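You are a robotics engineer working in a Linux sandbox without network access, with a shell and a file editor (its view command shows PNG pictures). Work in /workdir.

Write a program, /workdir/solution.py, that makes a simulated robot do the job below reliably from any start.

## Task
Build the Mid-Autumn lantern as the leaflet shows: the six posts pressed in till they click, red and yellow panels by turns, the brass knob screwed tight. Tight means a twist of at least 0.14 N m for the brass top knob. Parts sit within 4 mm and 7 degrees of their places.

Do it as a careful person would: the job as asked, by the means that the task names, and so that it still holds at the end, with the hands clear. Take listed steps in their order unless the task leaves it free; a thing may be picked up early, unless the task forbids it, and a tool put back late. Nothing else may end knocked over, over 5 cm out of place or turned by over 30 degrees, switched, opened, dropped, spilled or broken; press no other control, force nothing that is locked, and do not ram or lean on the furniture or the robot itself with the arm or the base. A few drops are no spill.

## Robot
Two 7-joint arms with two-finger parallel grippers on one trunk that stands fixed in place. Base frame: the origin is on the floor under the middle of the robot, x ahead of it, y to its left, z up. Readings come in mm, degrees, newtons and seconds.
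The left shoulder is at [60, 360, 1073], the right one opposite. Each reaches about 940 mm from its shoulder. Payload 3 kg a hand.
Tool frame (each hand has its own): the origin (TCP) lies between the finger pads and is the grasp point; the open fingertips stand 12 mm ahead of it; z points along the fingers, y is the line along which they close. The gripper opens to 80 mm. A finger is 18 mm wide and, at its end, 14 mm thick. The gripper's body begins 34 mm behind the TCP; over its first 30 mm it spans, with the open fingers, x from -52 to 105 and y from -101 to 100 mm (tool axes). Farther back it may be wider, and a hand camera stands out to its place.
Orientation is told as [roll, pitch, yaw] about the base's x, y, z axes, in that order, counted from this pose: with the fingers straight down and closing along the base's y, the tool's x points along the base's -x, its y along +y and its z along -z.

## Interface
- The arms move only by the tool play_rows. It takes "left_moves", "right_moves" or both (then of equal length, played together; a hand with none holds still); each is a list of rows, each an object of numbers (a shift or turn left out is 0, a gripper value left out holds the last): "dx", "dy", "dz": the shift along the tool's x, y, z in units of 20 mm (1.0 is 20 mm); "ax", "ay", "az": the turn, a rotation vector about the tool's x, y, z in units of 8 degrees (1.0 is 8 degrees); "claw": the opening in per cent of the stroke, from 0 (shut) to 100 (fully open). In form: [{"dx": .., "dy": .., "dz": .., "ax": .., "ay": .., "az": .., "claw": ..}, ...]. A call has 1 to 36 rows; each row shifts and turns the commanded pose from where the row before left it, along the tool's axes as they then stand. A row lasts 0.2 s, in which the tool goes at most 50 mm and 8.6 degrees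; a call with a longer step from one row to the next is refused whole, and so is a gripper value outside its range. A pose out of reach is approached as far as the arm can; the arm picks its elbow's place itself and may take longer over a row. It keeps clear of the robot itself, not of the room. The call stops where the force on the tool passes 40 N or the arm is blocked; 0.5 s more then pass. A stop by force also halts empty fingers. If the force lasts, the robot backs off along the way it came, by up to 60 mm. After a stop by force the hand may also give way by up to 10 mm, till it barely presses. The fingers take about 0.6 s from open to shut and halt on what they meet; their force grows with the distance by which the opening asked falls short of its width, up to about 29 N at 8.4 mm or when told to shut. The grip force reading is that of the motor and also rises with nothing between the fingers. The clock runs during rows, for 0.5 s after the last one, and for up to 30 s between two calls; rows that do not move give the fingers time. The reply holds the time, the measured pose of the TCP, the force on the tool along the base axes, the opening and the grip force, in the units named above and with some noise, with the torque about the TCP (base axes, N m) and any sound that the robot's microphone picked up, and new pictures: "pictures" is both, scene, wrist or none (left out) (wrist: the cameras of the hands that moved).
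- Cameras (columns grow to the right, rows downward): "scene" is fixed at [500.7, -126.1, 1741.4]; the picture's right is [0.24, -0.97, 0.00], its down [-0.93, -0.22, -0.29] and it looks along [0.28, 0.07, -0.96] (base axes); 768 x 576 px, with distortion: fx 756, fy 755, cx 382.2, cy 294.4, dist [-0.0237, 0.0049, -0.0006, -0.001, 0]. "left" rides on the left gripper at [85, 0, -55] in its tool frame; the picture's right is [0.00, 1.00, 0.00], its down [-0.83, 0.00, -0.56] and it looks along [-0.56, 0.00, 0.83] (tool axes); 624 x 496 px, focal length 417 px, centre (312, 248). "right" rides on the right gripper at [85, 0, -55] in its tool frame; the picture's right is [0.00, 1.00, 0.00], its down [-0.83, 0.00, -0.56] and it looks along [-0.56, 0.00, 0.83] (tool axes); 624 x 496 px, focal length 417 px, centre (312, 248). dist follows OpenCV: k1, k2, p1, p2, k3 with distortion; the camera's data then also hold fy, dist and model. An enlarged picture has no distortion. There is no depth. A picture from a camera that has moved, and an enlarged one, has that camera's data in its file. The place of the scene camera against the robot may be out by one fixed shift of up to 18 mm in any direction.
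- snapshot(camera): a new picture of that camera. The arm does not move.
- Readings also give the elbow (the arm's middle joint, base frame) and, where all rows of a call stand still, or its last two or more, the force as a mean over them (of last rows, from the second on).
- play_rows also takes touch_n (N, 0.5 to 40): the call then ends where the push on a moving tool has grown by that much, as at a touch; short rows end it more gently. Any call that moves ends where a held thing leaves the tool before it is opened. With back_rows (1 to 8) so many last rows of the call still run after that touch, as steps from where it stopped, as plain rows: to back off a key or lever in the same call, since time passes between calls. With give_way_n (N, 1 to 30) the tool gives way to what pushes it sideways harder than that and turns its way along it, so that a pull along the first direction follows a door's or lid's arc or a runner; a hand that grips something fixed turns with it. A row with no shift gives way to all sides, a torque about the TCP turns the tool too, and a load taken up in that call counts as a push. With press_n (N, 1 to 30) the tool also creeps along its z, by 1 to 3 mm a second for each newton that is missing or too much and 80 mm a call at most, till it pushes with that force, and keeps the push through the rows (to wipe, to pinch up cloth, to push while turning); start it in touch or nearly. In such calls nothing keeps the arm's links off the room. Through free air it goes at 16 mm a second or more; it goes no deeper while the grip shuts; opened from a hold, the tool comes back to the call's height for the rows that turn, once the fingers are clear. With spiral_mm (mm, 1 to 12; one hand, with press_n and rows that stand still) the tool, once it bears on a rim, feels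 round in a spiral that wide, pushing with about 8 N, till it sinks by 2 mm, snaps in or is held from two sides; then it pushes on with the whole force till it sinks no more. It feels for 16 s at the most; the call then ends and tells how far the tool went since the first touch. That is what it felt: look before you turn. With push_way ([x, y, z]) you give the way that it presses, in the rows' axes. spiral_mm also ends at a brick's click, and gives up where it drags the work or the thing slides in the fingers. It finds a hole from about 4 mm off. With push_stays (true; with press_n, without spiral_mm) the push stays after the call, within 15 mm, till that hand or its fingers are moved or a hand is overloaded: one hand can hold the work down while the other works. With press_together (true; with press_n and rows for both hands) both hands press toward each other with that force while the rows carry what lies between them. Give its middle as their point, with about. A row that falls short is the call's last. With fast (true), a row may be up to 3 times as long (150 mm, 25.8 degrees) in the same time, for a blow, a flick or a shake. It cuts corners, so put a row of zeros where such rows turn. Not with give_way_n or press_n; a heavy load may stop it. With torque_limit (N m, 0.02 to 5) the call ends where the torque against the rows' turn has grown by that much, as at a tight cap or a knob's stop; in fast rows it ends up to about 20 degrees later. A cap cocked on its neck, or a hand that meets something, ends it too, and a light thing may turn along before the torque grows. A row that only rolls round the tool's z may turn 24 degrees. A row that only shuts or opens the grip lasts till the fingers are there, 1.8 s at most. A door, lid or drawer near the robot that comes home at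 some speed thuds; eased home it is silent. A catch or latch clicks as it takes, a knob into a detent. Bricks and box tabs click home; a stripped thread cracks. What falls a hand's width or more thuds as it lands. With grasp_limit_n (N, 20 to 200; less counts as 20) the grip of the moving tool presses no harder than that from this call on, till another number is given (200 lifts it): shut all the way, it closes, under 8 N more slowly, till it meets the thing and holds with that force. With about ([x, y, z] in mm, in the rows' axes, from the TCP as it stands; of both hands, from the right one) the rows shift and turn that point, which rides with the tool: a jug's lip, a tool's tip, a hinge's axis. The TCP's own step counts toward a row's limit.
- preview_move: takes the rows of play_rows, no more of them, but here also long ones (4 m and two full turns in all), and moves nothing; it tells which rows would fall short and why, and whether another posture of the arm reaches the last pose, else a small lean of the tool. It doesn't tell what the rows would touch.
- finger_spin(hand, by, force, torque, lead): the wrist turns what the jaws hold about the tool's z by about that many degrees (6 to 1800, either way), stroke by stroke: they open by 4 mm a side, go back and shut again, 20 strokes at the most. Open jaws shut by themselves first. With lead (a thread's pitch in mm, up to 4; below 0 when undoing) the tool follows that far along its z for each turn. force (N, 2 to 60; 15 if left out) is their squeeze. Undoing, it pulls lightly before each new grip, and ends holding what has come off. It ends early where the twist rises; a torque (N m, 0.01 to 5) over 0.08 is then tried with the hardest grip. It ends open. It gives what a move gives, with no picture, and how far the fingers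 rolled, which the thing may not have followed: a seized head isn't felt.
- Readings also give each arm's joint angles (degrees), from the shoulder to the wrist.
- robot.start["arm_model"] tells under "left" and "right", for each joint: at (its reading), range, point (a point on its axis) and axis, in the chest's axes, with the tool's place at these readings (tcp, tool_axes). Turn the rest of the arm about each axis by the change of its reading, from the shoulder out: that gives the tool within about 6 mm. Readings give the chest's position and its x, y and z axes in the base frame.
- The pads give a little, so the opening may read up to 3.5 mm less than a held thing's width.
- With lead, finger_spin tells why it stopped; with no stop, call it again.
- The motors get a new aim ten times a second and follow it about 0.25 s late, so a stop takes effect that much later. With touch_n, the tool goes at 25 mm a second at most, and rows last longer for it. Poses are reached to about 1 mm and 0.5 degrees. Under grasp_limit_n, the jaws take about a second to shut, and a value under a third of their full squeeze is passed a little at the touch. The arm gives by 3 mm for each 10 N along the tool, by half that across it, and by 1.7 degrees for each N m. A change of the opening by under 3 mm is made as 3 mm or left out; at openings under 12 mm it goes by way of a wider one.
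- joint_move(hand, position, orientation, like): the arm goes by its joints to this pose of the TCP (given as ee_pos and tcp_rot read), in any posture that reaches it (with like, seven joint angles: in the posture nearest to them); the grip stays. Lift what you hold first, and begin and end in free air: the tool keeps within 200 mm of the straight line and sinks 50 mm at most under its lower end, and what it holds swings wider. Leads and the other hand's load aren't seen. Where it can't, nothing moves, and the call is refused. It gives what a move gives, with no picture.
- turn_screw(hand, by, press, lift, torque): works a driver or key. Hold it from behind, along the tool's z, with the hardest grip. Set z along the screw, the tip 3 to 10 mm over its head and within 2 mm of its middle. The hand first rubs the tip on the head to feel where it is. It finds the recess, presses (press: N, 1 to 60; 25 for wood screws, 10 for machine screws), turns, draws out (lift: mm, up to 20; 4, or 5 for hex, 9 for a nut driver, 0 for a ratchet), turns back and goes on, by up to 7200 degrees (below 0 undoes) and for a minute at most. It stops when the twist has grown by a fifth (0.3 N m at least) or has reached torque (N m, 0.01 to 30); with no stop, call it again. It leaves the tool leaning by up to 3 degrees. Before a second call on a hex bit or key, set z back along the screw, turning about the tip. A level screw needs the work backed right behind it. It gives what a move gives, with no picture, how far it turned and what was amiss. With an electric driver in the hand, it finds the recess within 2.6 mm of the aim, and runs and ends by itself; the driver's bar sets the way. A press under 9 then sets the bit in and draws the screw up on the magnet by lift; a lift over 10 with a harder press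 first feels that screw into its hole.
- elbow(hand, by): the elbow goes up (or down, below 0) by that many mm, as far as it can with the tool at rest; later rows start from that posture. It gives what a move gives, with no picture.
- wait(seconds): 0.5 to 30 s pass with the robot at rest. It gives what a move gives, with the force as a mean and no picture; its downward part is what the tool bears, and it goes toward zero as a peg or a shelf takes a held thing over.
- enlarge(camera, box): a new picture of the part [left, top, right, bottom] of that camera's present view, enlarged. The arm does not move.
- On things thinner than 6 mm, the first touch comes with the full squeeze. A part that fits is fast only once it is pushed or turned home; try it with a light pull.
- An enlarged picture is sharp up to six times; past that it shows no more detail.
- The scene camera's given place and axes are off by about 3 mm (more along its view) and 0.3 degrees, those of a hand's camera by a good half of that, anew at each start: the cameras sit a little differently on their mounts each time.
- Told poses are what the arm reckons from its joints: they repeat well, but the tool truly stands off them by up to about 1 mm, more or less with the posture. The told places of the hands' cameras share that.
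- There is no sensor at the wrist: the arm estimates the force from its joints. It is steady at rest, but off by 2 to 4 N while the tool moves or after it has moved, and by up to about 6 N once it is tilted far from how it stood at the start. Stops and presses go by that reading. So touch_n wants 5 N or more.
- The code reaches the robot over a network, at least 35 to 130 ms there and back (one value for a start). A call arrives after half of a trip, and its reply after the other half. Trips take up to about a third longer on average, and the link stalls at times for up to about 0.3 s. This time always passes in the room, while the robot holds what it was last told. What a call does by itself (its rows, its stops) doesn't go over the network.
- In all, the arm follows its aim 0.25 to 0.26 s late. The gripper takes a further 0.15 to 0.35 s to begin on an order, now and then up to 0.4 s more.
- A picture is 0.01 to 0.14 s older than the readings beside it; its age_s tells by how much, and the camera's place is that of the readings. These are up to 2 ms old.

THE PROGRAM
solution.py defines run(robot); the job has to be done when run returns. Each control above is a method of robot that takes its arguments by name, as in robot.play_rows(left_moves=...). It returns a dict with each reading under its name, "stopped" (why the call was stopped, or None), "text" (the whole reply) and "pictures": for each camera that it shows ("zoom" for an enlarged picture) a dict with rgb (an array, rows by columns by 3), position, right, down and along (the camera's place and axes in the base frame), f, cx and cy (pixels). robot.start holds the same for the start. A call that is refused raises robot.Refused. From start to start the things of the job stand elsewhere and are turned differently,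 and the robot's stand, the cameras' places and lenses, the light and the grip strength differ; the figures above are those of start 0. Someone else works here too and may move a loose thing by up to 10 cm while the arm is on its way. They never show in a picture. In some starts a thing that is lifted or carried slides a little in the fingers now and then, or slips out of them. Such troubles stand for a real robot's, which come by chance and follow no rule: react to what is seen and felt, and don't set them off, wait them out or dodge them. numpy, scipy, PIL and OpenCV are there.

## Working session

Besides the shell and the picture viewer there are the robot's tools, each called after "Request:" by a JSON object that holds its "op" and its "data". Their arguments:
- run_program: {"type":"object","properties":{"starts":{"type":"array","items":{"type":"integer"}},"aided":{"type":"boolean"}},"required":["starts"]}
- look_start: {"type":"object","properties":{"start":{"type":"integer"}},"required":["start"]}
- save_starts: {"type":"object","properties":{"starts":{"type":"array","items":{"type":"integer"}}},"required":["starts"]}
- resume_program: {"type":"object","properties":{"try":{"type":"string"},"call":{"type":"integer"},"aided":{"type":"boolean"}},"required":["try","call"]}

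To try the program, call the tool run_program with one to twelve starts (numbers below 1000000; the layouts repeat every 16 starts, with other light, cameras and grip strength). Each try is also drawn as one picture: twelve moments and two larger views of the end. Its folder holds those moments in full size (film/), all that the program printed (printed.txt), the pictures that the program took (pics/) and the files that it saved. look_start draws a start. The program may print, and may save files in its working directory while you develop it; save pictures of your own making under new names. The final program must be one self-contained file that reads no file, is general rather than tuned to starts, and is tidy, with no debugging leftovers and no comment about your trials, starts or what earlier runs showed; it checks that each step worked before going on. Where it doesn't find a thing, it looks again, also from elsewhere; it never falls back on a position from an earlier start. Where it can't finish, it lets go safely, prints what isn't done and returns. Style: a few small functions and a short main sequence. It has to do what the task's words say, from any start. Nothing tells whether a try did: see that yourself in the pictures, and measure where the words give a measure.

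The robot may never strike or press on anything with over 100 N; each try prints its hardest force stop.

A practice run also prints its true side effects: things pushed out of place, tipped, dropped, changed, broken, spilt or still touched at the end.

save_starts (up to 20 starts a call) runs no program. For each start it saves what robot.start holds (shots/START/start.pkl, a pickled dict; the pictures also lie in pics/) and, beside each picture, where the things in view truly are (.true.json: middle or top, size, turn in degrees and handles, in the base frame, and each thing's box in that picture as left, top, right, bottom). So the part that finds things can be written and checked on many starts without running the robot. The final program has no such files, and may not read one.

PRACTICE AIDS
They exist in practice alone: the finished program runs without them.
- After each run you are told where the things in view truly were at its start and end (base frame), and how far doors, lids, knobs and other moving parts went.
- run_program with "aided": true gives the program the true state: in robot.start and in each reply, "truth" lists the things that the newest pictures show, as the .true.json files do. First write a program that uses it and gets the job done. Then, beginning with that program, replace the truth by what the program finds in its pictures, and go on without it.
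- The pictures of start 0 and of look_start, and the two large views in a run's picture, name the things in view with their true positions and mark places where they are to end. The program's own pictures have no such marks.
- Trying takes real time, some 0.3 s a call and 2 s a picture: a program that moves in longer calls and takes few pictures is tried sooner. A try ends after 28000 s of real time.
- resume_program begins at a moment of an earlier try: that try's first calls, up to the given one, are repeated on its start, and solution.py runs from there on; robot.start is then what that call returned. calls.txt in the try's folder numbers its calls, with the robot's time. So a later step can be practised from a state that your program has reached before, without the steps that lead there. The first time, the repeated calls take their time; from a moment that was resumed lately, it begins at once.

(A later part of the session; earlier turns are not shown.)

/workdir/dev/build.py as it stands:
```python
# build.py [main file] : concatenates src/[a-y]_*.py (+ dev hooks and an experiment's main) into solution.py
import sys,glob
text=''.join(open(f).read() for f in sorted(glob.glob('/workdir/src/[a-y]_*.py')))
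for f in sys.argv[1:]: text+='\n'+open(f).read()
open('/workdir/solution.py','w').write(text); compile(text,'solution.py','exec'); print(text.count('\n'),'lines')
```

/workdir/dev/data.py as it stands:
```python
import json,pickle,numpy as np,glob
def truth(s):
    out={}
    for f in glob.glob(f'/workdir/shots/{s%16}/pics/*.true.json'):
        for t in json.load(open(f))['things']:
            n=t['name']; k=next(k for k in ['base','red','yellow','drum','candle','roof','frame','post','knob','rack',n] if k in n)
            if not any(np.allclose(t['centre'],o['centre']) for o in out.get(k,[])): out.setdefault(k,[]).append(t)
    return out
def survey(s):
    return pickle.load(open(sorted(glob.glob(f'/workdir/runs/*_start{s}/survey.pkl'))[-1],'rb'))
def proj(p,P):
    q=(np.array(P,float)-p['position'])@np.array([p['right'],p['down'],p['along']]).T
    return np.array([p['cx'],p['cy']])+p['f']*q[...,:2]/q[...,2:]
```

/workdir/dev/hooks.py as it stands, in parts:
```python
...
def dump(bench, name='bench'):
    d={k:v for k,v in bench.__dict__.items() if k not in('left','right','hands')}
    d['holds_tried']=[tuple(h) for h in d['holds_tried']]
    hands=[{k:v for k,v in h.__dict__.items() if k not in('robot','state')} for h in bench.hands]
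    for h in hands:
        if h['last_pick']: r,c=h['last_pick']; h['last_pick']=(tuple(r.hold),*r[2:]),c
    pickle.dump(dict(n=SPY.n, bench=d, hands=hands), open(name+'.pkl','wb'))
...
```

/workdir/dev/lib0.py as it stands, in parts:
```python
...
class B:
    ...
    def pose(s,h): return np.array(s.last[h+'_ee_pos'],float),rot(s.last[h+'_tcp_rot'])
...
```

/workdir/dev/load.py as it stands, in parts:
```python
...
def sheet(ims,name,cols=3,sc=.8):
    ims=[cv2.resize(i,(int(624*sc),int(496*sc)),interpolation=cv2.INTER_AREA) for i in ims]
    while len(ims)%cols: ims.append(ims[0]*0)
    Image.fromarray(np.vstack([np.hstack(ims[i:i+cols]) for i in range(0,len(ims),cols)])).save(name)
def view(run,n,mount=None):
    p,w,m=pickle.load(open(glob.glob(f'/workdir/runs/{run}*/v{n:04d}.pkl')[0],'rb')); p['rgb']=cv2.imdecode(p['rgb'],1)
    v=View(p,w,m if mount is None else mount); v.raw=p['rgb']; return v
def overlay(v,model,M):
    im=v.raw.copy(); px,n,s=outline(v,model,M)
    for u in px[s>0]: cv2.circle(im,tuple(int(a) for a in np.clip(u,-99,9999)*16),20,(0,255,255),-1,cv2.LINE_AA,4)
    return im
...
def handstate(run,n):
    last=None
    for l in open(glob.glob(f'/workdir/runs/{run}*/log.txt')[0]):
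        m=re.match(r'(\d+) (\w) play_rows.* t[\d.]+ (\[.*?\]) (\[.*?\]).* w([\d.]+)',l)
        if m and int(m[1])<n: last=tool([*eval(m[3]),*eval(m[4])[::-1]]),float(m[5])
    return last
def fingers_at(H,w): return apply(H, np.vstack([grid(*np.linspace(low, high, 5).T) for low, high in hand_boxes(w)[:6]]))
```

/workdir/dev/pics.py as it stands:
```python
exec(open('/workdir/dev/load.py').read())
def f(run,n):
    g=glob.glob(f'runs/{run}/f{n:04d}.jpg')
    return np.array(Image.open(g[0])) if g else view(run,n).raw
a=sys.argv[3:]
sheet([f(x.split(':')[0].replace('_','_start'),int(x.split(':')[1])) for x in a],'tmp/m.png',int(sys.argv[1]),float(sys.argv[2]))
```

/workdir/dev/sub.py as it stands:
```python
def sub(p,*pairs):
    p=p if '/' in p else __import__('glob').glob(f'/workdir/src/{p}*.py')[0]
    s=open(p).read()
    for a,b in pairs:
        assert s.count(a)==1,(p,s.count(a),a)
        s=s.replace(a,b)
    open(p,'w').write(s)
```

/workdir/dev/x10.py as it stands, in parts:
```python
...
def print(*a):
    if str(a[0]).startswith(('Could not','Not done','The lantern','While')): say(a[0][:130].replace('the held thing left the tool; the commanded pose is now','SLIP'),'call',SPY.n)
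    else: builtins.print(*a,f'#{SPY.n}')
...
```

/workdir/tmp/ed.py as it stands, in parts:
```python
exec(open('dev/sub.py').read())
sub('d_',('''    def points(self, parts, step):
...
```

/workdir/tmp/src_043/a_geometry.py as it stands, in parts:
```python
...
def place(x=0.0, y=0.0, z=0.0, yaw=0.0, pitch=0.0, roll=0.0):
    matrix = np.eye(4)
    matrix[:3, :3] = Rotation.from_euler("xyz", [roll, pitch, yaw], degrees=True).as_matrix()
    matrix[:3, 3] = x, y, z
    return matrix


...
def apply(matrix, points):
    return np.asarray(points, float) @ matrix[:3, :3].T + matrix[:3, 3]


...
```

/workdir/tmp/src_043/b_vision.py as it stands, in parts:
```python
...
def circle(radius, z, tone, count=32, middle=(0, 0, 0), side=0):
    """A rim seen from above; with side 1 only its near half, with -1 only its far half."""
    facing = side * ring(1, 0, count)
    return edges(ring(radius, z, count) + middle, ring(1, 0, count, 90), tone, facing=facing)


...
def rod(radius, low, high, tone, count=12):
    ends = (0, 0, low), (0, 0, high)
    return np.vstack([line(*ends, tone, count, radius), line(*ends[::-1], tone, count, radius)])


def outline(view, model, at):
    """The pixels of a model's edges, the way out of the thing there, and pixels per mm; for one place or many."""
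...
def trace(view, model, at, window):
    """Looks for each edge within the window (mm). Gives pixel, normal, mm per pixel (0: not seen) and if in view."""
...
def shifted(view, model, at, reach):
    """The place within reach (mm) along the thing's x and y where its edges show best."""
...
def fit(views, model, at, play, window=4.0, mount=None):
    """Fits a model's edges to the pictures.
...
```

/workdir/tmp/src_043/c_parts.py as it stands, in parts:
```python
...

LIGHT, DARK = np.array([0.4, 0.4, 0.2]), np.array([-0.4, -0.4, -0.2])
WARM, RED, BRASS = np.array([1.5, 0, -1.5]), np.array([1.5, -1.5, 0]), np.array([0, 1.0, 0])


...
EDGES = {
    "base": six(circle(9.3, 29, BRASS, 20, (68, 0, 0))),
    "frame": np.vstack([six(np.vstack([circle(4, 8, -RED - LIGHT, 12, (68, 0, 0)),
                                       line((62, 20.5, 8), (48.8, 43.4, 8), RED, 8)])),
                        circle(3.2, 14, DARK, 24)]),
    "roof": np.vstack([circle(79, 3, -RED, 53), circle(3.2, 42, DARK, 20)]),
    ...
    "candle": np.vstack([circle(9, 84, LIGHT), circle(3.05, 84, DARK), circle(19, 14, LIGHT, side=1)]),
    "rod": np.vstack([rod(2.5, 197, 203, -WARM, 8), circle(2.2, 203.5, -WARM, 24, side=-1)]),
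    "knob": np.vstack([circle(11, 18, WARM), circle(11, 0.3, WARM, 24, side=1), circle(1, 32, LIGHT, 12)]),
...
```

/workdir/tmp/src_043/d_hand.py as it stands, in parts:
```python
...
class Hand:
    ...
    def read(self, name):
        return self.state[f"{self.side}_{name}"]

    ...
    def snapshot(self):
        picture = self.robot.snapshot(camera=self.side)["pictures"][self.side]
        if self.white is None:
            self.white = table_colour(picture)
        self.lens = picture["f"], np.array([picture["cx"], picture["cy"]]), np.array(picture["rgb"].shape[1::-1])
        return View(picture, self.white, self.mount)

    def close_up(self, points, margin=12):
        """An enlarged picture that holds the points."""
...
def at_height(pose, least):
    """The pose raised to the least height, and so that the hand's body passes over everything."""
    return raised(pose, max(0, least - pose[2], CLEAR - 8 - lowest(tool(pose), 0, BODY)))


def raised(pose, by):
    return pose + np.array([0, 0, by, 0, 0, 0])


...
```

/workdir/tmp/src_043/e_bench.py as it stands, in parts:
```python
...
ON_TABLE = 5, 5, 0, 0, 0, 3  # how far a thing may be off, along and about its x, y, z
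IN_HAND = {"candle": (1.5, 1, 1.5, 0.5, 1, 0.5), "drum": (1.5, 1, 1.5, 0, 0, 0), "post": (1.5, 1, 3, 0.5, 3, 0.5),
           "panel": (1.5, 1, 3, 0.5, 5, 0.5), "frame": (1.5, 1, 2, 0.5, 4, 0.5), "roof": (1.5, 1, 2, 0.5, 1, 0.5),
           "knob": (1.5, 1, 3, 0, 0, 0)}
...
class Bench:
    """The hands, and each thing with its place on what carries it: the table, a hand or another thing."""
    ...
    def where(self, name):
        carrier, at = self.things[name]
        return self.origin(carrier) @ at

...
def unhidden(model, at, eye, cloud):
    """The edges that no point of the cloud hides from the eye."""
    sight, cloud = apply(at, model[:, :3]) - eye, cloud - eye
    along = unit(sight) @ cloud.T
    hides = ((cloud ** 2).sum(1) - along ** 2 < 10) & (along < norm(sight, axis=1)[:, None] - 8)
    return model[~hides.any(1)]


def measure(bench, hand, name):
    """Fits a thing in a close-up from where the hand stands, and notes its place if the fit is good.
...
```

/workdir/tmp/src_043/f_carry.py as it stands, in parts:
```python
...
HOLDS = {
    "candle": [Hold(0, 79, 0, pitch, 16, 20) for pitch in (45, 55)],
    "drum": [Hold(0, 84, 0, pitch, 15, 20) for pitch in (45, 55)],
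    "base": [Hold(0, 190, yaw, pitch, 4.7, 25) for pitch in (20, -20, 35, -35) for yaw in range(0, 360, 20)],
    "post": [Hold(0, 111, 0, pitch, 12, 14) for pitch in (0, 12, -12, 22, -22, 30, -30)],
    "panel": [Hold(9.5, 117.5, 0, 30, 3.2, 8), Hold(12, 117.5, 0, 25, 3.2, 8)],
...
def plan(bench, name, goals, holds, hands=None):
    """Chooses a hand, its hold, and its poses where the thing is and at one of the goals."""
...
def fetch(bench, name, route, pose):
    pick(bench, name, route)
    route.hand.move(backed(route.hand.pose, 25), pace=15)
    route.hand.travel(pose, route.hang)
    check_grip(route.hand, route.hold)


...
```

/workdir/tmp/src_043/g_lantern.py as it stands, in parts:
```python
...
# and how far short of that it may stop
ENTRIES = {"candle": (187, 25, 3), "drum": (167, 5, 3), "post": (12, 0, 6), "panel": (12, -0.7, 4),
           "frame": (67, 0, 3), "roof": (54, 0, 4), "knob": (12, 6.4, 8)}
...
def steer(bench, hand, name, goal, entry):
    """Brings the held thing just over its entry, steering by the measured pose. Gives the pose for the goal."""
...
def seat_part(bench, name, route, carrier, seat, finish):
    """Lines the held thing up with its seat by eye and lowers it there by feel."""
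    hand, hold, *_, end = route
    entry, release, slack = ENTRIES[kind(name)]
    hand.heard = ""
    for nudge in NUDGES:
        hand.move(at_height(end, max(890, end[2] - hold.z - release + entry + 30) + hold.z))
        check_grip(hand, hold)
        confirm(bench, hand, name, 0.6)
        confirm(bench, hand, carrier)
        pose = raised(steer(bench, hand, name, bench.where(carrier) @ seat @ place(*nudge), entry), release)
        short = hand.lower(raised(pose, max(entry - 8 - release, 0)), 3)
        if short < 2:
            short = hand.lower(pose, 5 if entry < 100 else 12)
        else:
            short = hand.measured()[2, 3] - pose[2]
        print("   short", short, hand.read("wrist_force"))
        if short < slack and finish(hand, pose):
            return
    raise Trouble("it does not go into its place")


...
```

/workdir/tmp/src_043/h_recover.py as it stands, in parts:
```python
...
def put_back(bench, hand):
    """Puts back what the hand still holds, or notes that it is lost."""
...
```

View /workdir/tmp/m.png

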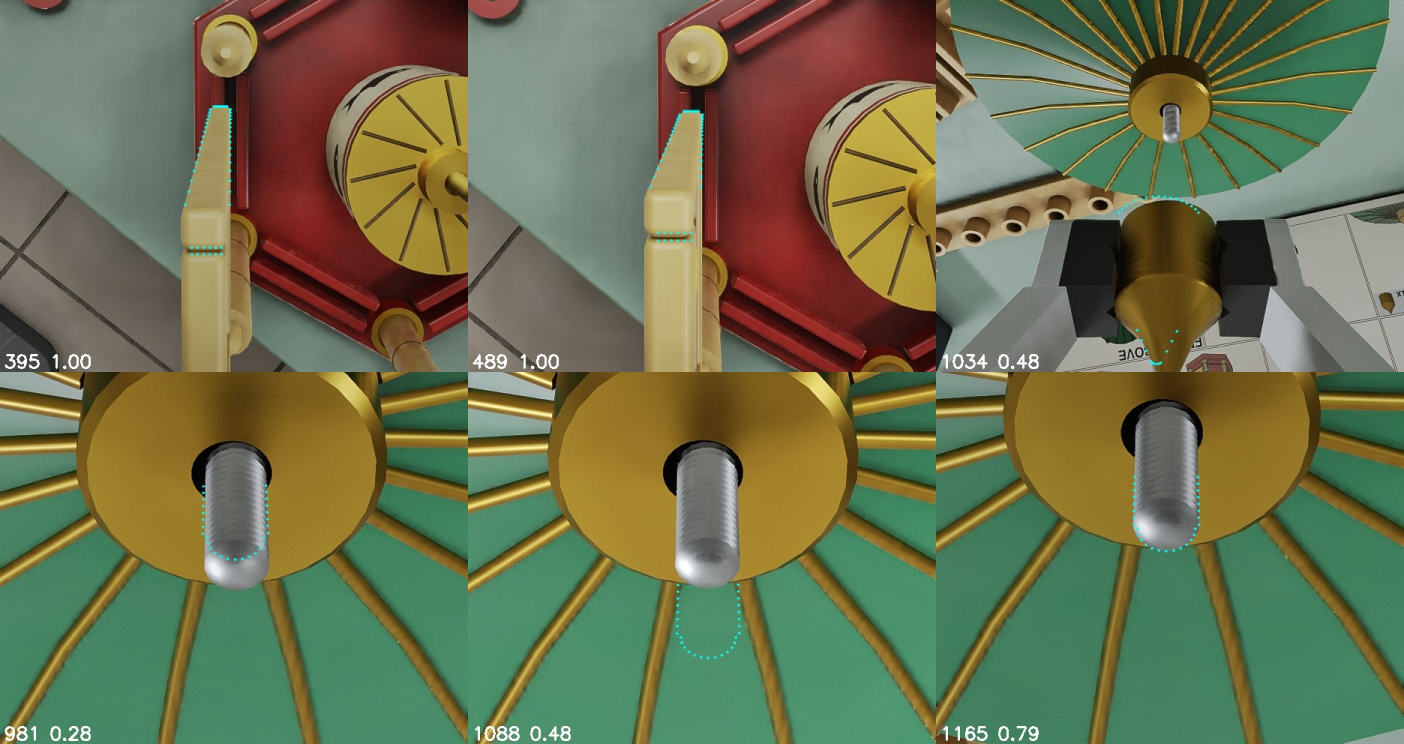

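```bash
cd /workdir && cat dev/load.py | head -40; grep -n "snapshot" runs/01[678]_start0/log.txt | head -20 | cut -c1-120; python dev/pics.py 3 0.75 043_90:396 043_90:490 043_81:$(grep -m1 -A3 "picked panel" runs/043_start81/full.txt | grep "measured base" | sed 's/.*#//')
```

```text
import glob,sys
sys.path.insert(0,'/workdir/dev')
from data import *
from PIL import Image
for f in sorted(glob.glob('/workdir/src/[a-y]_*.py')): exec(compile(open(f).read(),f,'exec'))
def dots_(view,rgb,P,col=(0,255,255),r=1):
    for u in view.pixels(np.array(P,float)): cv2.circle(rgb,tuple(int(a) for a in np.clip(u,-99,9999)*16),int(r*16),col,-1,cv2.LINE_AA,4)
def sheet(ims,name,cols=3,sc=.8):
    ims=[cv2.resize(i,(int(624*sc),int(496*sc)),interpolation=cv2.INTER_AREA) for i in ims]
    while len(ims)%cols: ims.append(ims[0]*0)
    Image.fromarray(np.vstack([np.hstack(ims[i:i+cols]) for i in range(0,len(ims),cols)])).save(name)
def view(run,n,mount=None):
    p,w,m=pickle.load(open(glob.glob(f'/workdir/runs/{run}*/v{n:04d}.pkl')[0],'rb')); p['rgb']=cv2.imdecode(p['rgb'],1)
    v=View(p,w,m if mount is None else mount); v.raw=p['rgb']; return v
def overlay(v,model,M):
    im=v.raw.copy(); px,n,s=outline(v,model,M)
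    for u in px[s>0]: cv2.circle(im,tuple(int(a) for a in np.clip(u,-99,9999)*16),20,(0,255,255),-1,cv2.LINE_AA,4)
    return im
def rpy(M): return Rotation.from_matrix(M[:3,:3]).as_euler('xyz',degrees=True)
np.set_printoptions(precision=2, suppress=True, linewidth=200, legacy='1.25')
def surv_views(s):
    sv=survey(s); w={}
    out=[]
    for i,(h,p) in enumerate(sv):
        k=i//2; w.setdefault(k,table_colour(p)); v=View(p,w[k],np.zeros(6)); v.raw=p['rgb']; out.append(v)
    return out
class FakeRobot:
    start={f'{s}_{k}':v for s,y in(('left',450),('right',-450)) for k,v in(('ee_pos',[480,y,1080]),('tcp_rot',[0,0,0]),('gripper_width',80),('joint angles',[0]*7))}

import re
def handstate(run,n):
    last=None
    for l in open(glob.glob(f'/workdir/runs/{run}*/log.txt')[0]):
        m=re.match(r'(\d+) (\w) play_rows.* t[\d.]+ (\[.*?\]) (\[.*?\]).* w([\d.]+)',l)
        if m and int(m[1])<n: last=tool([*eval(m[3]),*eval(m[4])[::-1]]),float(m[5])
    return last
def fingers_at(H,w): return apply(H, np.vstack([grid(*np.linspace(low, high, 5).T) for low, high in hand_boxes(w)[:6]]))
```

View /workdir/tmp/m.png

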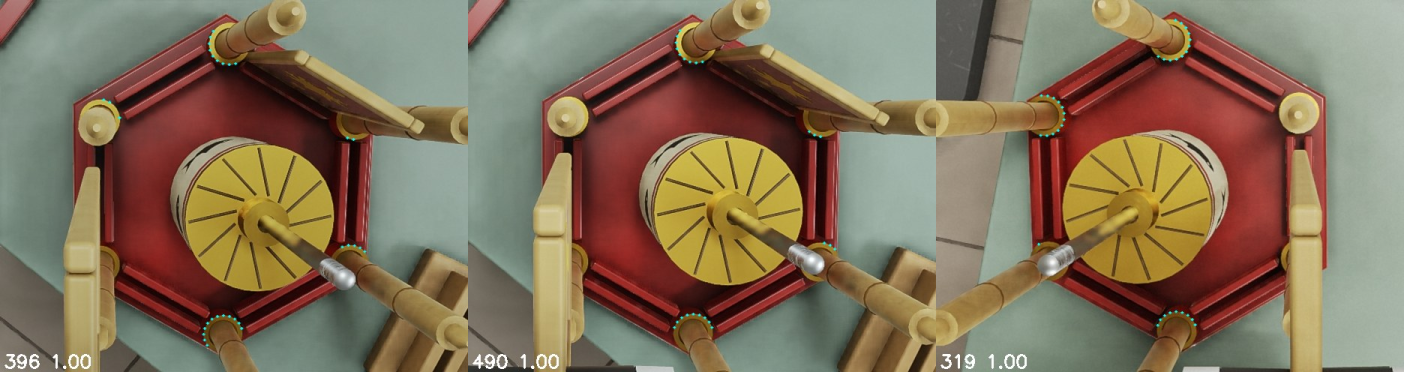

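```bash
cd /workdir && cat > dev/x15.py <<'E'
def _run(robot):
    bench=Bench(robot); h=bench.right; h.mount=np.array([3.87,1.56,-3.29,-0.14,0.12,0.03])
    for name in ('panel 0','panel 4'):
        route=plan(bench,name,[bench.where(name)],HOLDS,[h]); fetch(bench,name,route,at_height(route.start,1010))
        h.snapshot(); h.close_up(apply(bench.where(name),[(-24,0,0),(24,0,116),(-24,0,116)]),6); h.close_up(apply(bench.where(name),[(0,0,116),(24,0,116)]),8)
        measure(bench,h,name); put_back(bench,h)
E
python dev/resume.py 043_90:s2:0:99 dev/x15.py
```

```text
1628 lines
resume 043_start90 call 22
```

Request:
{"op": "resume_program", "data": {"try": "043_start90", "call": 22}}

```text
start 90: the program ran to its end; ended at 128 s after 44 calls; force stops 0; side effects: none; picture: runs/044_start90/film.png
truly, at the start (base frame, mm): lantern base middle [822.0, -39.0, 822.0], turned -91.0 degrees; red silk panel middle [649.0, -221.0, 790.0], turned 18.0 degrees; yellow silk panel middle [684.0, -327.0, 790.0], turned 18.0 degrees; red silk panel middle [660.0, -255.0, 790.0], turned 18.0 degrees; shadow drum middle [714.0, 381.0, 759.0], turned -73.0 degrees; yellow silk panel middle [695.0, -363.0, 790.0], turned 18.0 degrees; red silk panel middle [672.0, -291.0, 790.0], turned 18.0 degrees; yellow silk panel middle [708.0, -401.0, 790.0], turned 18.0 degrees; green lantern roof middle [805.0, 195.0, 741.0], turned -90.0 degrees; electric candle middle [624.0, 165.0, 762.0], turned 69.0 degrees; six-sided top frame middle [643.0, 35.0, 727.0], turned -82.0 degrees; bamboo post middle [822.0, -179.0, 797.0], turned 2.0 degrees; bamboo post middle [823.0, -221.0, 797.0], turned 2.0 degrees; bamboo post middle [824.0, -263.0, 797.0],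 turned 2.0 degrees; bamboo post middle [825.0, -305.0, 797.0], turned 2.0 degrees; bamboo post middle [826.0, -347.0, 797.0], turned 2.0 degrees
truly, at the end (base frame, mm): lantern base middle [822.0, -39.0, 822.0], turned -91.0 degrees; red silk panel middle [649.0, -219.0, 790.0], turned 18.0 degrees; yellow silk panel middle [683.0, -326.0, 790.0], turned 18.0 degrees; red silk panel middle [660.0, -254.0, 790.0], turned 18.0 degrees; shadow drum middle [714.0, 381.0, 759.0], turned -73.0 degrees; yellow silk panel middle [696.0, -362.0, 790.0], turned 18.0 degrees; red silk panel middle [671.0, -290.0, 790.0], turned 18.0 degrees; yellow silk panel middle [707.0, -400.0, 790.0], turned 18.0 degrees; green lantern roof middle [805.0, 195.0, 741.0], turned -90.0 degrees; electric candle middle [624.0, 165.0, 762.0], turned 69.0 degrees; six-sided top frame middle [643.0, 35.0, 727.0], turned -82.0 degrees; bamboo post middle [822.0, -179.0, 797.0], turned 2.0 degrees; bamboo post middle [823.0, -221.0, 797.0], turned 2.0 degrees; bamboo post middle [824.0, -263.0, 797.0], turned 2.0 degrees; bamboo post middle [825.0, -305.0, 797.0], turned 2.0 degrees; bamboo post middle [826.0, -347.0, 797.0], turned 2.0 degrees
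```

```bash
cd /workdir && cat runs/044_start90/full.txt | cut -c1-150; N=$(grep -E "snapshot" runs/044_start90/log.txt | awk '{printf "044_90:%d 044_90:%d 044_90:%d ", $1,$1+1,$1+2}'); python dev/pics.py 3 0.7 $N
```

```text
plan panel 0 right [ 12.  117.5   0.   25.    3.2   8.    0.    0. ] [8.5, 8.5] [ 634.93 -225.16  849.5   198.     25.      0.  ] [ 634.93 -225.16  84
   measured panel 0 0.92 [-1.95  1.59  0.  ] #29
picked panel 0 3.2 [ 0.33  0.32 -0.73] #33
   measured panel 0 0.83 [-0.6  -0.92  2.23] #40
plan panel 4 right [  9.5 117.5   0.   30.    3.2   8.    0.    0. ] [7.9, 7.9] [ 684.28 -368.95  849.5   198.     30.      0.  ] [ 684.28 -368.95  84
   measured panel 4 0.88 [-2.41 -2.44  0.  ] #49
picked panel 4 3.2 [ 0.34  0.42 -0.61] #53
   measured panel 4 0.59 [14.44  0.93 -5.87] #60
```

View /workdir/tmp/m.png

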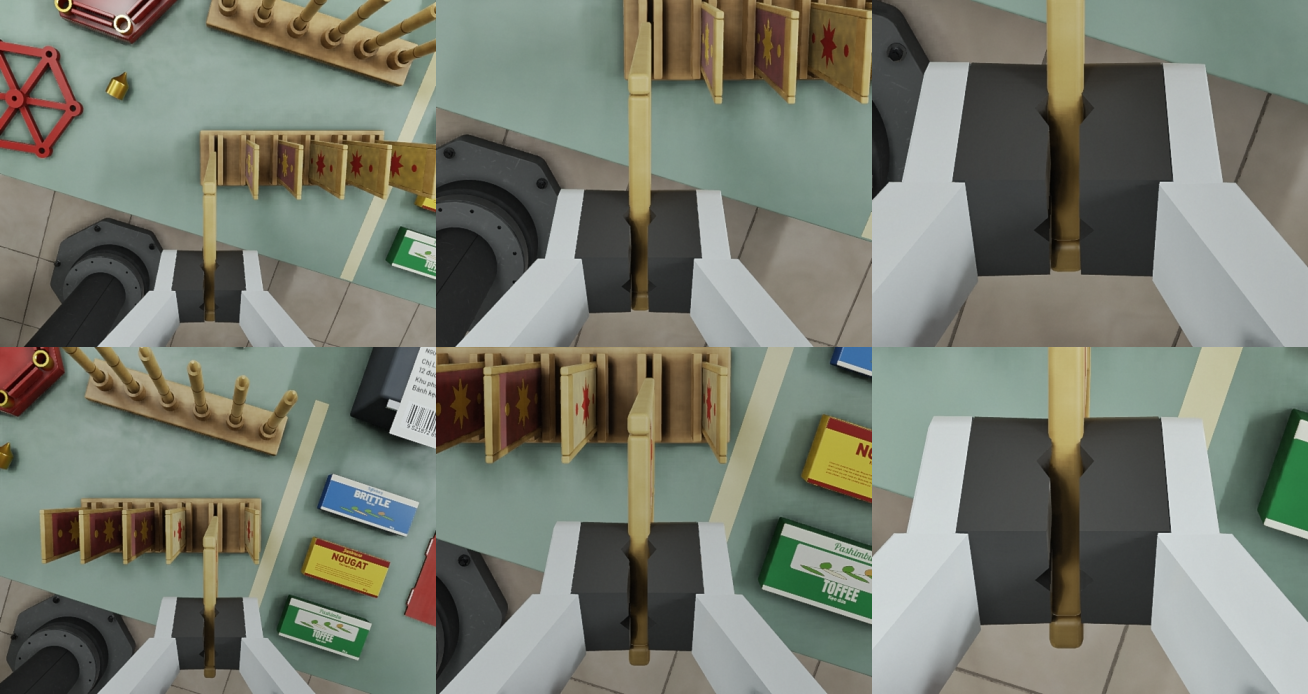

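```bash
cd /workdir && cat > tmp/r1.py <<'E'
exec(open('dev/load.py').read())
import copy
def cases(kind,held):
    for f in sorted(glob.glob('runs/036_*/full.txt')+glob.glob('runs/043_*/full.txt')):
        run=f.split('/')[1]; log=open(f'runs/{run}/log.txt').read(); seen=set()
        for m in re.finditer(r'fit \[(\d+)\] \[(.*?)\] rpy\[(.*?)\] moved\[(.*?)\] agree (\S+)',log):
            p,r,d=(np.array(x.split(),float) for x in m.groups()[1:4]); n=int(m[1])
            if n in seen: continue
            seen.add(n); yield run,n,place(*(p-d),*r[::-1]),place(*p,*r[::-1]),float(m[5])
C=list(cases(0,0)); rods=[]; knobs=[]
for a,b in zip(C,C[1:]):
    if a[0]==b[0] and b[1]==a[1]+1 and 960<a[2][2,3]<980 and a[1]>400 and abs(b[2][2,3]-720)<2: knobs.append(a); rods.append(b)
pickle.dump((rods,knobs),open('tmp/rk.pkl','wb'))
ims=[]
for run,n,at,old,ag in rods:
    v=view(run,n); out=[]
    for T in (-WARM,np.array([.5,-1.5,1.5]),np.array([.6,-1.6,1.2])):
        model=np.vstack([rod(2.5, 197, 203, T, 8), circle(2.2, 203.5, T, 24, side=-1)]); model=model[outline(v,model,at)[2]>0]
        g=shifted(v,model,at,9); f,s=fit([v],model,g,ON_TABLE,3); out.append(f'{(inv(old)@f)[:2,3]} {s:.2f}')
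        if T[0]==.5: ims.append(overlay(v,model,f))
    print(run,n,ag,*out,sep=' | ')
sheet(ims,'tmp/m.png',7,.3)
E
python tmp/r1.py; grep -h "measured knob" runs/043_*/full.txt | awk '{printf "%s ",$3}'
```

```text
036_start68 | 446 | 0.88 | [5.19 8.9 ] 0.43 | [ 1.48 -4.08] 0.39 | [-13.95  -3.96] 0.39
036_start68 | 609 | 0.93 | [ 0. -0.] 0.93 | [-0.04  0.04] 0.93 | [-0.04  0.05] 0.93
036_start69 | 562 | 0.94 | [-11.1    0.58] 0.46 | [ 9.44 -8.52] 0.61 | [ 9.32 -8.51] 0.61
036_start69 | 629 | 0.83 | [-0. -0.] 0.83 | [-0.01 -0.02] 0.93 | [-0.01 -0.01] 0.93
036_start70 | 519 | 0.95 | [ 5.92 -9.49] 0.39 | [ 7.51 -4.91] 0.43 | [ 7.84 -4.87] 0.43
036_start70 | 589 | 0.93 | [0. 0.] 0.93 | [ 0.02 -0.01] 0.93 | [ 0.03 -0.  ] 0.93
036_start73 | 477 | 1.0 | [5.24 8.93] 0.64 | [-10.78   3.95] 0.38 | [-10.02   3.88] 0.34
036_start73 | 550 | 0.76 | [-0.  0.] 0.76 | [ 0.08 -0.01] 0.93 | [ 0.09 -0.  ] 0.93
036_start74 | 520 | 0.83 | [ 0.1  -0.01] 0.86 | [-0.02 -0.02] 0.93 | [-0.01 -0.02] 0.93
036_start76 | 474 | 0.88 | [7.37 9.44] 0.48 | [-11.14  -4.03] 0.39 | [-11.27  -3.98] 0.39
036_start76 | 542 | 0.93 | [0. 0.] 0.93 | [ 0.02 -0.01] 0.93 | [ 0.02 -0.  ] 0.93
036_start78 | 497 | 0.94 | [ 3.34 -7.4 ] 0.46 | [ 6.08 -3.82] 0.39 | [ 7.28 -3.77] 0.39
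036_start78 | 579 | 0.97 | [-0. -0.] 0.97 | [ 0. -0.] 0.93 | [ 0.01 -0.  ] 0.93
036_start79 | 495 | 0.88 | [9.44 0.08] 0.46 | [ 7.93 -6.69] 0.54 | [ 7.87 -6.73] 0.54
036_start79 | 561 | 0.93 | [ 0. -0.] 0.93 | [ 0.05 -0.02] 0.93 | [ 0.07 -0.01] 0.93
036_start79 | 573 | 0.93 | [0.01 0.01] 0.93 | [ 0.08 -0.  ] 0.93 | [ 0.1 -0. ] 0.93
043_start80 | 477 | 0.83 | [ 5.56 -6.72] 0.46 | [ 4.33 -6.63] 0.46 | [ 6.81 -6.63] 0.36
043_start80 | 574 | 0.76 | [-0. -0.] 0.79 | [-0.11 -0.02] 0.93 | [-0.11 -0.02] 0.93
043_start81 | 576 | 0.93 | [-0. -0.] 0.93 | [ 0.03 -0.  ] 0.93 | [ 0.04 -0.  ] 0.93
043_start82 | 589 | 0.93 | [-0.01 -0.  ] 0.93 | [ 0.01 -0.02] 0.93 | [ 0.03 -0.01] 0.93
043_start83 | 467 | 0.94 | [ 1.9 -9.7] 0.36 | [ 8.59 -4.83] 0.39 | [ 8.67 -4.85] 0.43
043_start83 | 573 | 0.86 | [-0.  0.] 0.86 | [0.   0.01] 0.93 | [0.02 0.01] 0.93
043_start84 | 581 | 0.93 | [-0.  0.] 0.93 | [-0.02  0.  ] 0.93 | [-0.02  0.01] 0.93
043_start85 | 571 | 0.83 | [ 0.01 -0.  ] 0.83 | [-0.   -0.01] 0.93 | [ 0.   -0.01] 0.93
043_start86 | 472 | 0.95 | [-8.34  3.89] 0.50 | [-1.74  6.34] 0.39 | [-1.47  6.68] 0.43
043_start86 | 540 | 0.86 | [ 0. -0.] 0.86 | [ 0.01 -0.01] 0.93 | [ 0.02 -0.01] 0.93
043_start87 | 654 | 0.93 | [ 0.01 -0.  ] 0.93 | [ 0.01 -0.01] 0.93 | [ 0.02 -0.  ] 0.93
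043_start88 | 573 | 0.93 | [-0.  0.] 0.93 | [ 0.07 -0.01] 0.93 | [ 0.1 -0. ] 0.93
043_start89 | 470 | 0.95 | [7.65 7.96] 0.54 | [-12.64  -5.96] 0.39 | [-11.89  -5.89] 0.39
043_start89 | 627 | 0.93 | [-0.01  0.  ] 0.93 | [ 0.05 -0.01] 0.93 | [0.06 0.  ] 0.93
043_start90 | 981 | 0.28 | [7.48 0.14] 0.69 | [3.15 0.13] 0.93 | [3.16 0.14] 0.93
043_start90 | 1088 | 0.48 | [-1.2   0.01] 0.52 | [-7.28 -0.11] 0.93 | [-7.27 -0.11] 0.93
043_start90 | 1100 | 0.59 | [-0.66 -0.06] 0.48 | [-4.13 -0.08] 0.93 | [-4.12 -0.07] 0.93
043_start90 | 1165 | 0.79 | [-0. -0.] 0.79 | [-0.07 -0.01] 0.93 | [-0.06 -0.  ] 0.93
043_start91 | 584 | 0.72 | [ 0. -0.] 0.72 | [ 0.03 -0.01] 0.93 | [ 0.04 -0.  ] 0.93
1.0 0.82 1.0 0.9 0.98 1.0 0.7 1.0 0.87 1.0 0.67 1.0 0.84 1.0 1.0 1.0 0.68 1.0 0.91 1.0 1.0 0.73 1.0 0.68 1.0 0.57 1.0 0.8 0.65 0.57 1.0 0.61 1.0 0.81 
```

View /workdir/tmp/m.png

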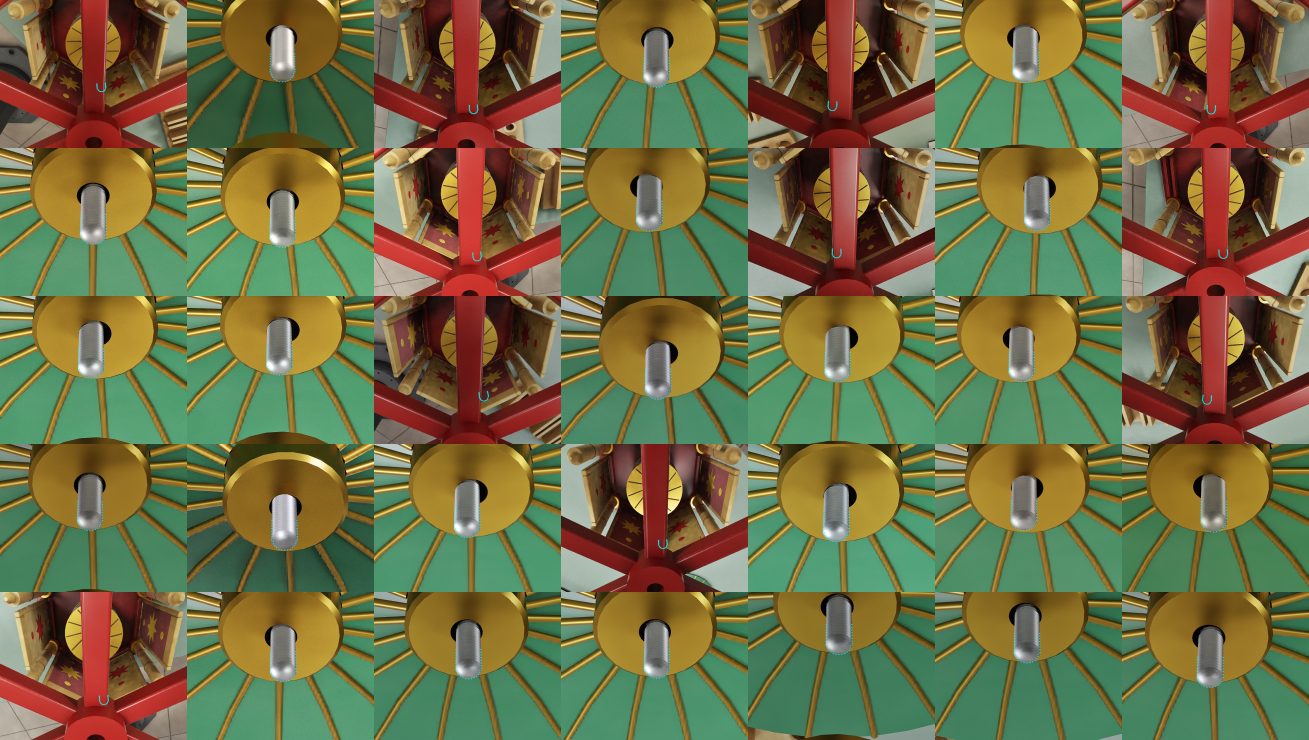

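```bash
cd /workdir && python - <<'E'
exec(open('dev/sub.py').read())
sub('c_parts',("rod(2.5, 197, 203, -WARM, 8), circle(2.2, 203.5, -WARM, 24, side=-1)","rod(2.5, 197, 203, STEEL, 8), circle(2.2, 203.5, STEEL, 24, side=-1)"),
('''LIGHT, DARK = np.array([0.4, 0.4, 0.2]), np.array([-0.4, -0.4, -0.2])
WARM, RED, BRASS = np.array([1.5, 0, -1.5]), np.array([1.5, -1.5, 0]), np.array([0, 1.0, 0])
''','''# Tones: weights of red, green and blue.
LIGHT, DARK, WARM, RED, BRASS, STEEL = np.array(
    [(0.4, 0.4, 0.2), (-0.4, -0.4, -0.2), (1.5, 0, -1.5), (1.5, -1.5, 0), (0, 1, 0), (0.5, -1.5, 1.5)])
'''))
sub('g_',('''        pose = raised(steer(bench, hand, name, bench.where(carrier) @ seat @ place(*nudge), entry), release)
''','''        pose = raised(steer(bench, hand, name, bench.where(carrier) @ seat @ place(*nudge), entry), release)
        pose[2] = max(pose[2], end[2] - 1.5)  # a part may sink in the fingers, but it does not rise
'''),('"panel": (12, -0.7, 4)','"panel": (12, -0.7, 5)'))
E
cat > tmp/r2.py <<'E'
exec(open('dev/load.py').read())
rods,knobs=pickle.load(open('tmp/rk.pkl','rb')); ims=[]
for run,n,at,old,ag in knobs:
    H,w=handstate(run,n)
    if w<15: continue
    v=view(run,n); model=EDGES['held knob']; model=unhidden(model,at,v.eye,fingers_at(H,w)); model=model[outline(v,model,at)[2]>0]
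    f,s=fit([v],model,shifted(v,model,at,5),IN_HAND['knob'],3)
    im=v.raw.copy(); px,_,_=outline(v,model,f); found,nr,sc,_=trace(v,model,f,.65); ok=(sc>0)&(abs(((px-found)*nr).sum(1)*sc)<.25+.5*sc)
    for p,o in zip(px,ok): cv2.circle(im,tuple(p.round().astype(int).tolist()),2,(0,255,255) if o else (255,0,0),-1)
    ims.append(im[190:,120:504]); print(run,n,len(model),round(s,2),(inv(at)@f)[:3,3],end=' | ')
sheet(ims[-20:],'tmp/m.png',5,.45)
E
python tmp/r2.py
```

```text
036_start68 608 17 0.65 [-4.53  0.47 -0.24] | 036_start69 628 18 0.33 [0.82 0.72 0.02] | 036_start70 588 19 0.47 [ 2.24 -0.14 -0.26] | 036_start73 549 17 0.47 [ 3.49 -0.41 -0.25] | 036_start74 519 18 0.56 [ 3.28 -0.26 -0.58] | 036_start76 541 18 0.5 [ 5.32  0.06 -0.9 ] | 036_start78 578 18 0.44 [ 1.6   0.24 -0.77] | 036_start79 560 19 0.37 [ 0.93 -0.92  0.34] | 036_start79 572 17 0.47 [ 1.8  -0.4  -0.47] | 043_start80 573 21 0.62 [ 5.89  0.29 -0.47] | 043_start81 575 16 0.5 [ 1.31 -0.21 -0.47] | 043_start82 588 18 0.56 [ 4.06  0.13 -0.59] | 043_start83 572 18 0.33 [ 0.43 -0.13 -0.07] | 043_start84 580 17 0.71 [ 3.74  0.29 -0.29] | 043_start85 570 17 0.41 [ 1.02 -0.63 -0.06] | 043_start86 539 18 0.78 [ 6.2  -0.16 -0.19] | 043_start87 653 18 0.5 [ 3.7  -0.15 -0.96] | 043_start88 572 17 0.35 [ 1.99 -0.8   0.17] | 043_start89 626 18 0.5 [ 5.47 -0.11 -1.25] | 043_start90 980 17 0.65 [ 6.07 -0.27 -0.49] | 043_start90 1087 18 0.5 [ 4.35 -0.18 -0.65] | 043_start90 1099 18 0.67 [ 5.3  -0.42 -0.88] | 043_start90 1164 18 0.5 [ 2.71 -0.4  -0.43] | 043_start91 583 17 0.59 [ 4.22 -0.21 -0.35] | 
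```

View /workdir/tmp/m.png

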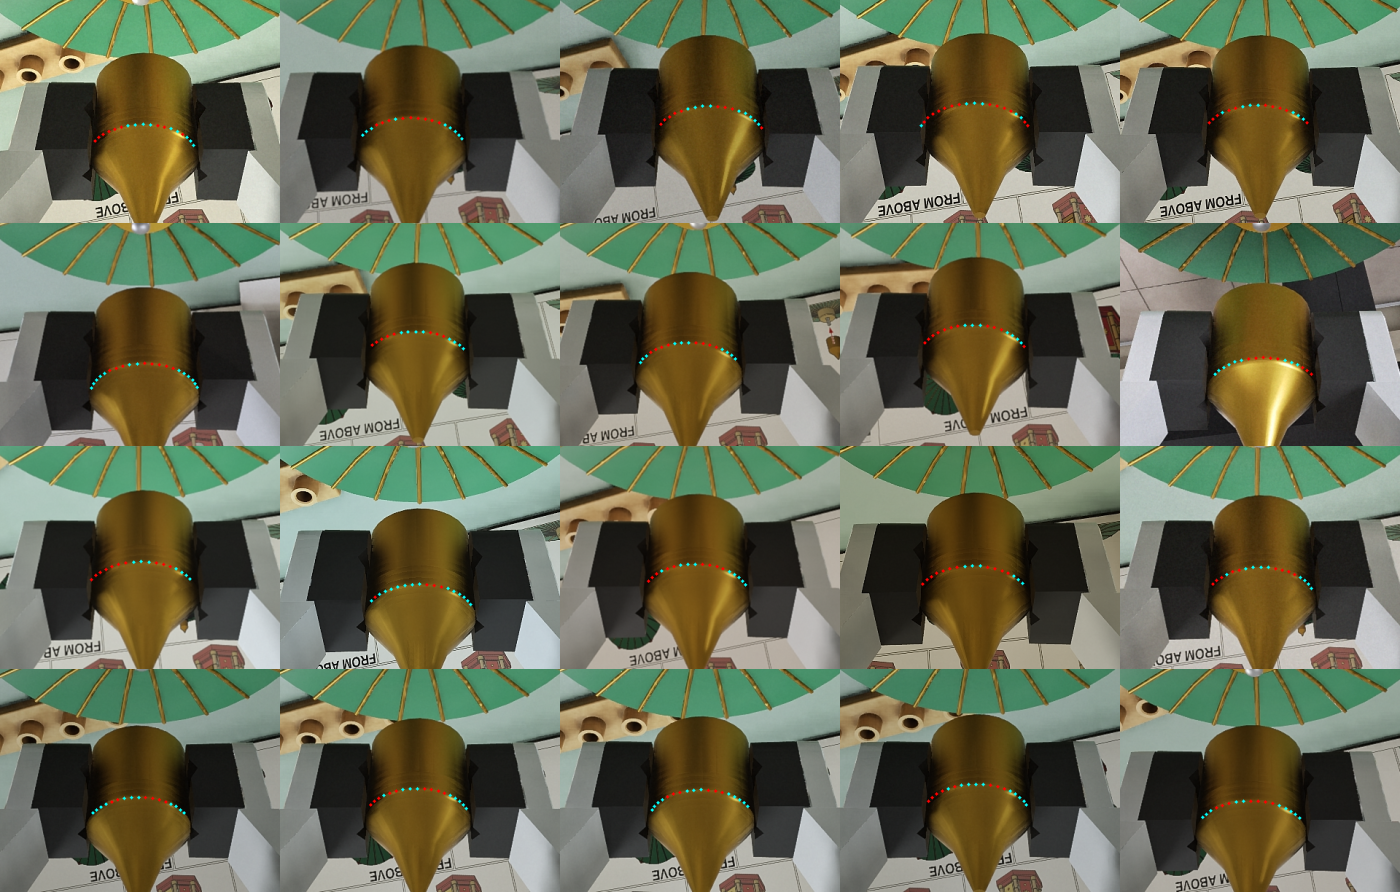

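```bash
cd /workdir && sed -i 's/    if w<15: continue/    if w<15: continue\n    at=at@place(z=-16)/; s/im\[190:,120:504\]/im[215:,135:489]/' tmp/r2.py && python tmp/r2.py
```

```text
036_start68 608 31 1.0 [-0.28  0.08 -5.46] | 036_start69 628 27 0.78 [ 1.99  0.27 -2.5 ] | 036_start70 588 25 1.0 [-0.07  0.25 -0.53] | 036_start73 549 21 0.86 [-0.45 -0.35  0.27] | 036_start74 519 23 0.83 [ 1.11  0.05 -0.87] | 036_start76 541 25 0.88 [ 1.53  0.18 -0.25] | 036_start78 578 24 0.79 [-2.08  0.2   0.36] | 036_start79 560 32 0.84 [ 0.03  0.01 -0.49] | 036_start79 572 27 0.89 [-0.52  0.04 -0.4 ] | 043_start80 573 25 0.83 [1.59 0.24 0.38] | 043_start81 575 25 0.88 [-1.17  0.17 -0.44] | 043_start82 588 25 0.68 [ 0.75  0.06 -0.48] | 043_start83 572 30 0.9 [-1.49  0.31 -0.26] | 043_start84 580 22 0.64 [-0.96 -0.08  0.87] | 043_start85 570 24 0.96 [-0.49  0.03 -0.63] | 043_start86 539 23 0.9 [ 2.22 -0.1   0.54] | 043_start87 653 25 0.68 [ 1.55  0.03 -1.35] | 043_start88 572 24 0.92 [-0.15 -0.23 -0.03] | 043_start89 626 25 0.96 [ 1.57  0.15 -0.3 ] | 043_start90 980 23 0.7 [ 2.43 -0.48 -0.15] | 043_start90 1087 25 0.72 [ 1.43 -0.13 -0.64] | 043_start90 1099 25 0.84 [ 0.66 -0.49  0.06] | 043_start90 1164 25 0.64 [ 1.88 -0.27 -1.9 ] | 043_start91 583 23 0.74 [ 0.82 -0.19 -0.33] | 
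```

View /workdir/tmp/m.png

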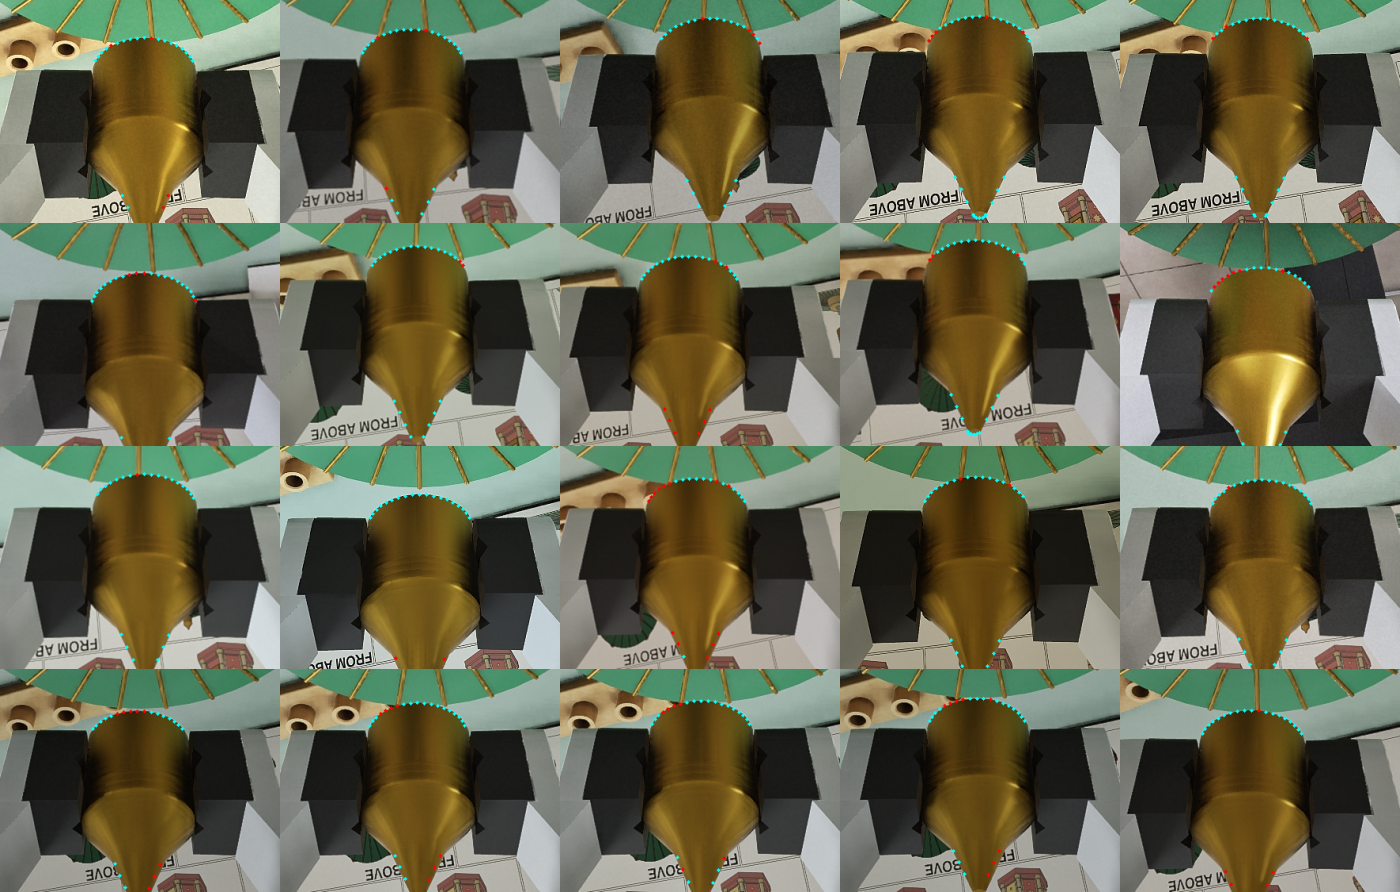

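```bash
cd /workdir && cat > tmp/r3.py <<'E'
exec(open('dev/load.py').read())
rods,knobs=pickle.load(open('tmp/rk.pkl','rb')); K=[]
for run,n,at,old,ag in knobs:
    H,w=handstate(run,n)
    if w>15: K.append((view(run,n),at@place(z=-16),fingers_at(H,w)))
for label,T,cone in (('RED',RED,0),('RED+DARK',RED+DARK,0),('RED+2DARK',RED+2*DARK,0),('-STEEL',-STEEL,0),('WARM+DARK',WARM+DARK,0),('WARM+2DARK',WARM+2*DARK,0),('WARM+2DARK .2',WARM+2*DARK,.2),('WARM+2DARK -.2',WARM+2*DARK,-.2)):
    out=[]
    for v,at,fg in K:
        model=np.vstack([circle(11, 0.3, T, 48, side=1), circle(1, 32, WARM, 12, side=-1)]+ [rod(radius+cone, z, z + 0.1, WARM, 1) for radius, z in ((4, 26), (3, 28), (2, 30))])
        model=unhidden(model,at,v.eye,fg); model=model[outline(v,model,at)[2]>0]
        f,s=fit([v],model,shifted(v,model,at,5),IN_HAND['knob'],3); out.append([s,*(inv(at)@f)[:3,3]])
    out=np.array(out); print(label,np.sort(out[:,0])[[0,1,2,5,12]],'x',out[:,1].mean().round(2),out[:,1].std().round(2),'z',out[1:,3].mean().round(2),out[1:,3].std().round(2))
E
python tmp/r3.py
```

```text
RED [0.64 0.64 0.68 0.72 0.84] x 0.5 1.24 z -0.39 0.74
RED+DARK [0.68 0.81 0.84 0.88 1.  ] x 0.08 1.02 z 0.0 0.65
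RED+2DARK [0.68 0.85 0.87 0.9  0.96] x 0.11 1.09 z -0.02 0.75
-STEEL [0.78 0.82 0.88 0.9  1.  ] x 0.27 0.94 z -0.13 0.72
WARM+DARK [0.81 0.82 0.84 0.9  0.96] x 0.13 1.03 z -0.03 0.66
WARM+2DARK [0.81 0.86 0.87 0.9  0.97] x 0.15 1.08 z -0.04 0.71
WARM+2DARK .2 [0.84 0.88 0.88 0.96 1.  ] x 0.38 1.04 z -0.28 0.82
WARM+2DARK -.2 [0.74 0.76 0.8  0.88 0.93] x 0.17 1.1 z -0.06 0.63
```

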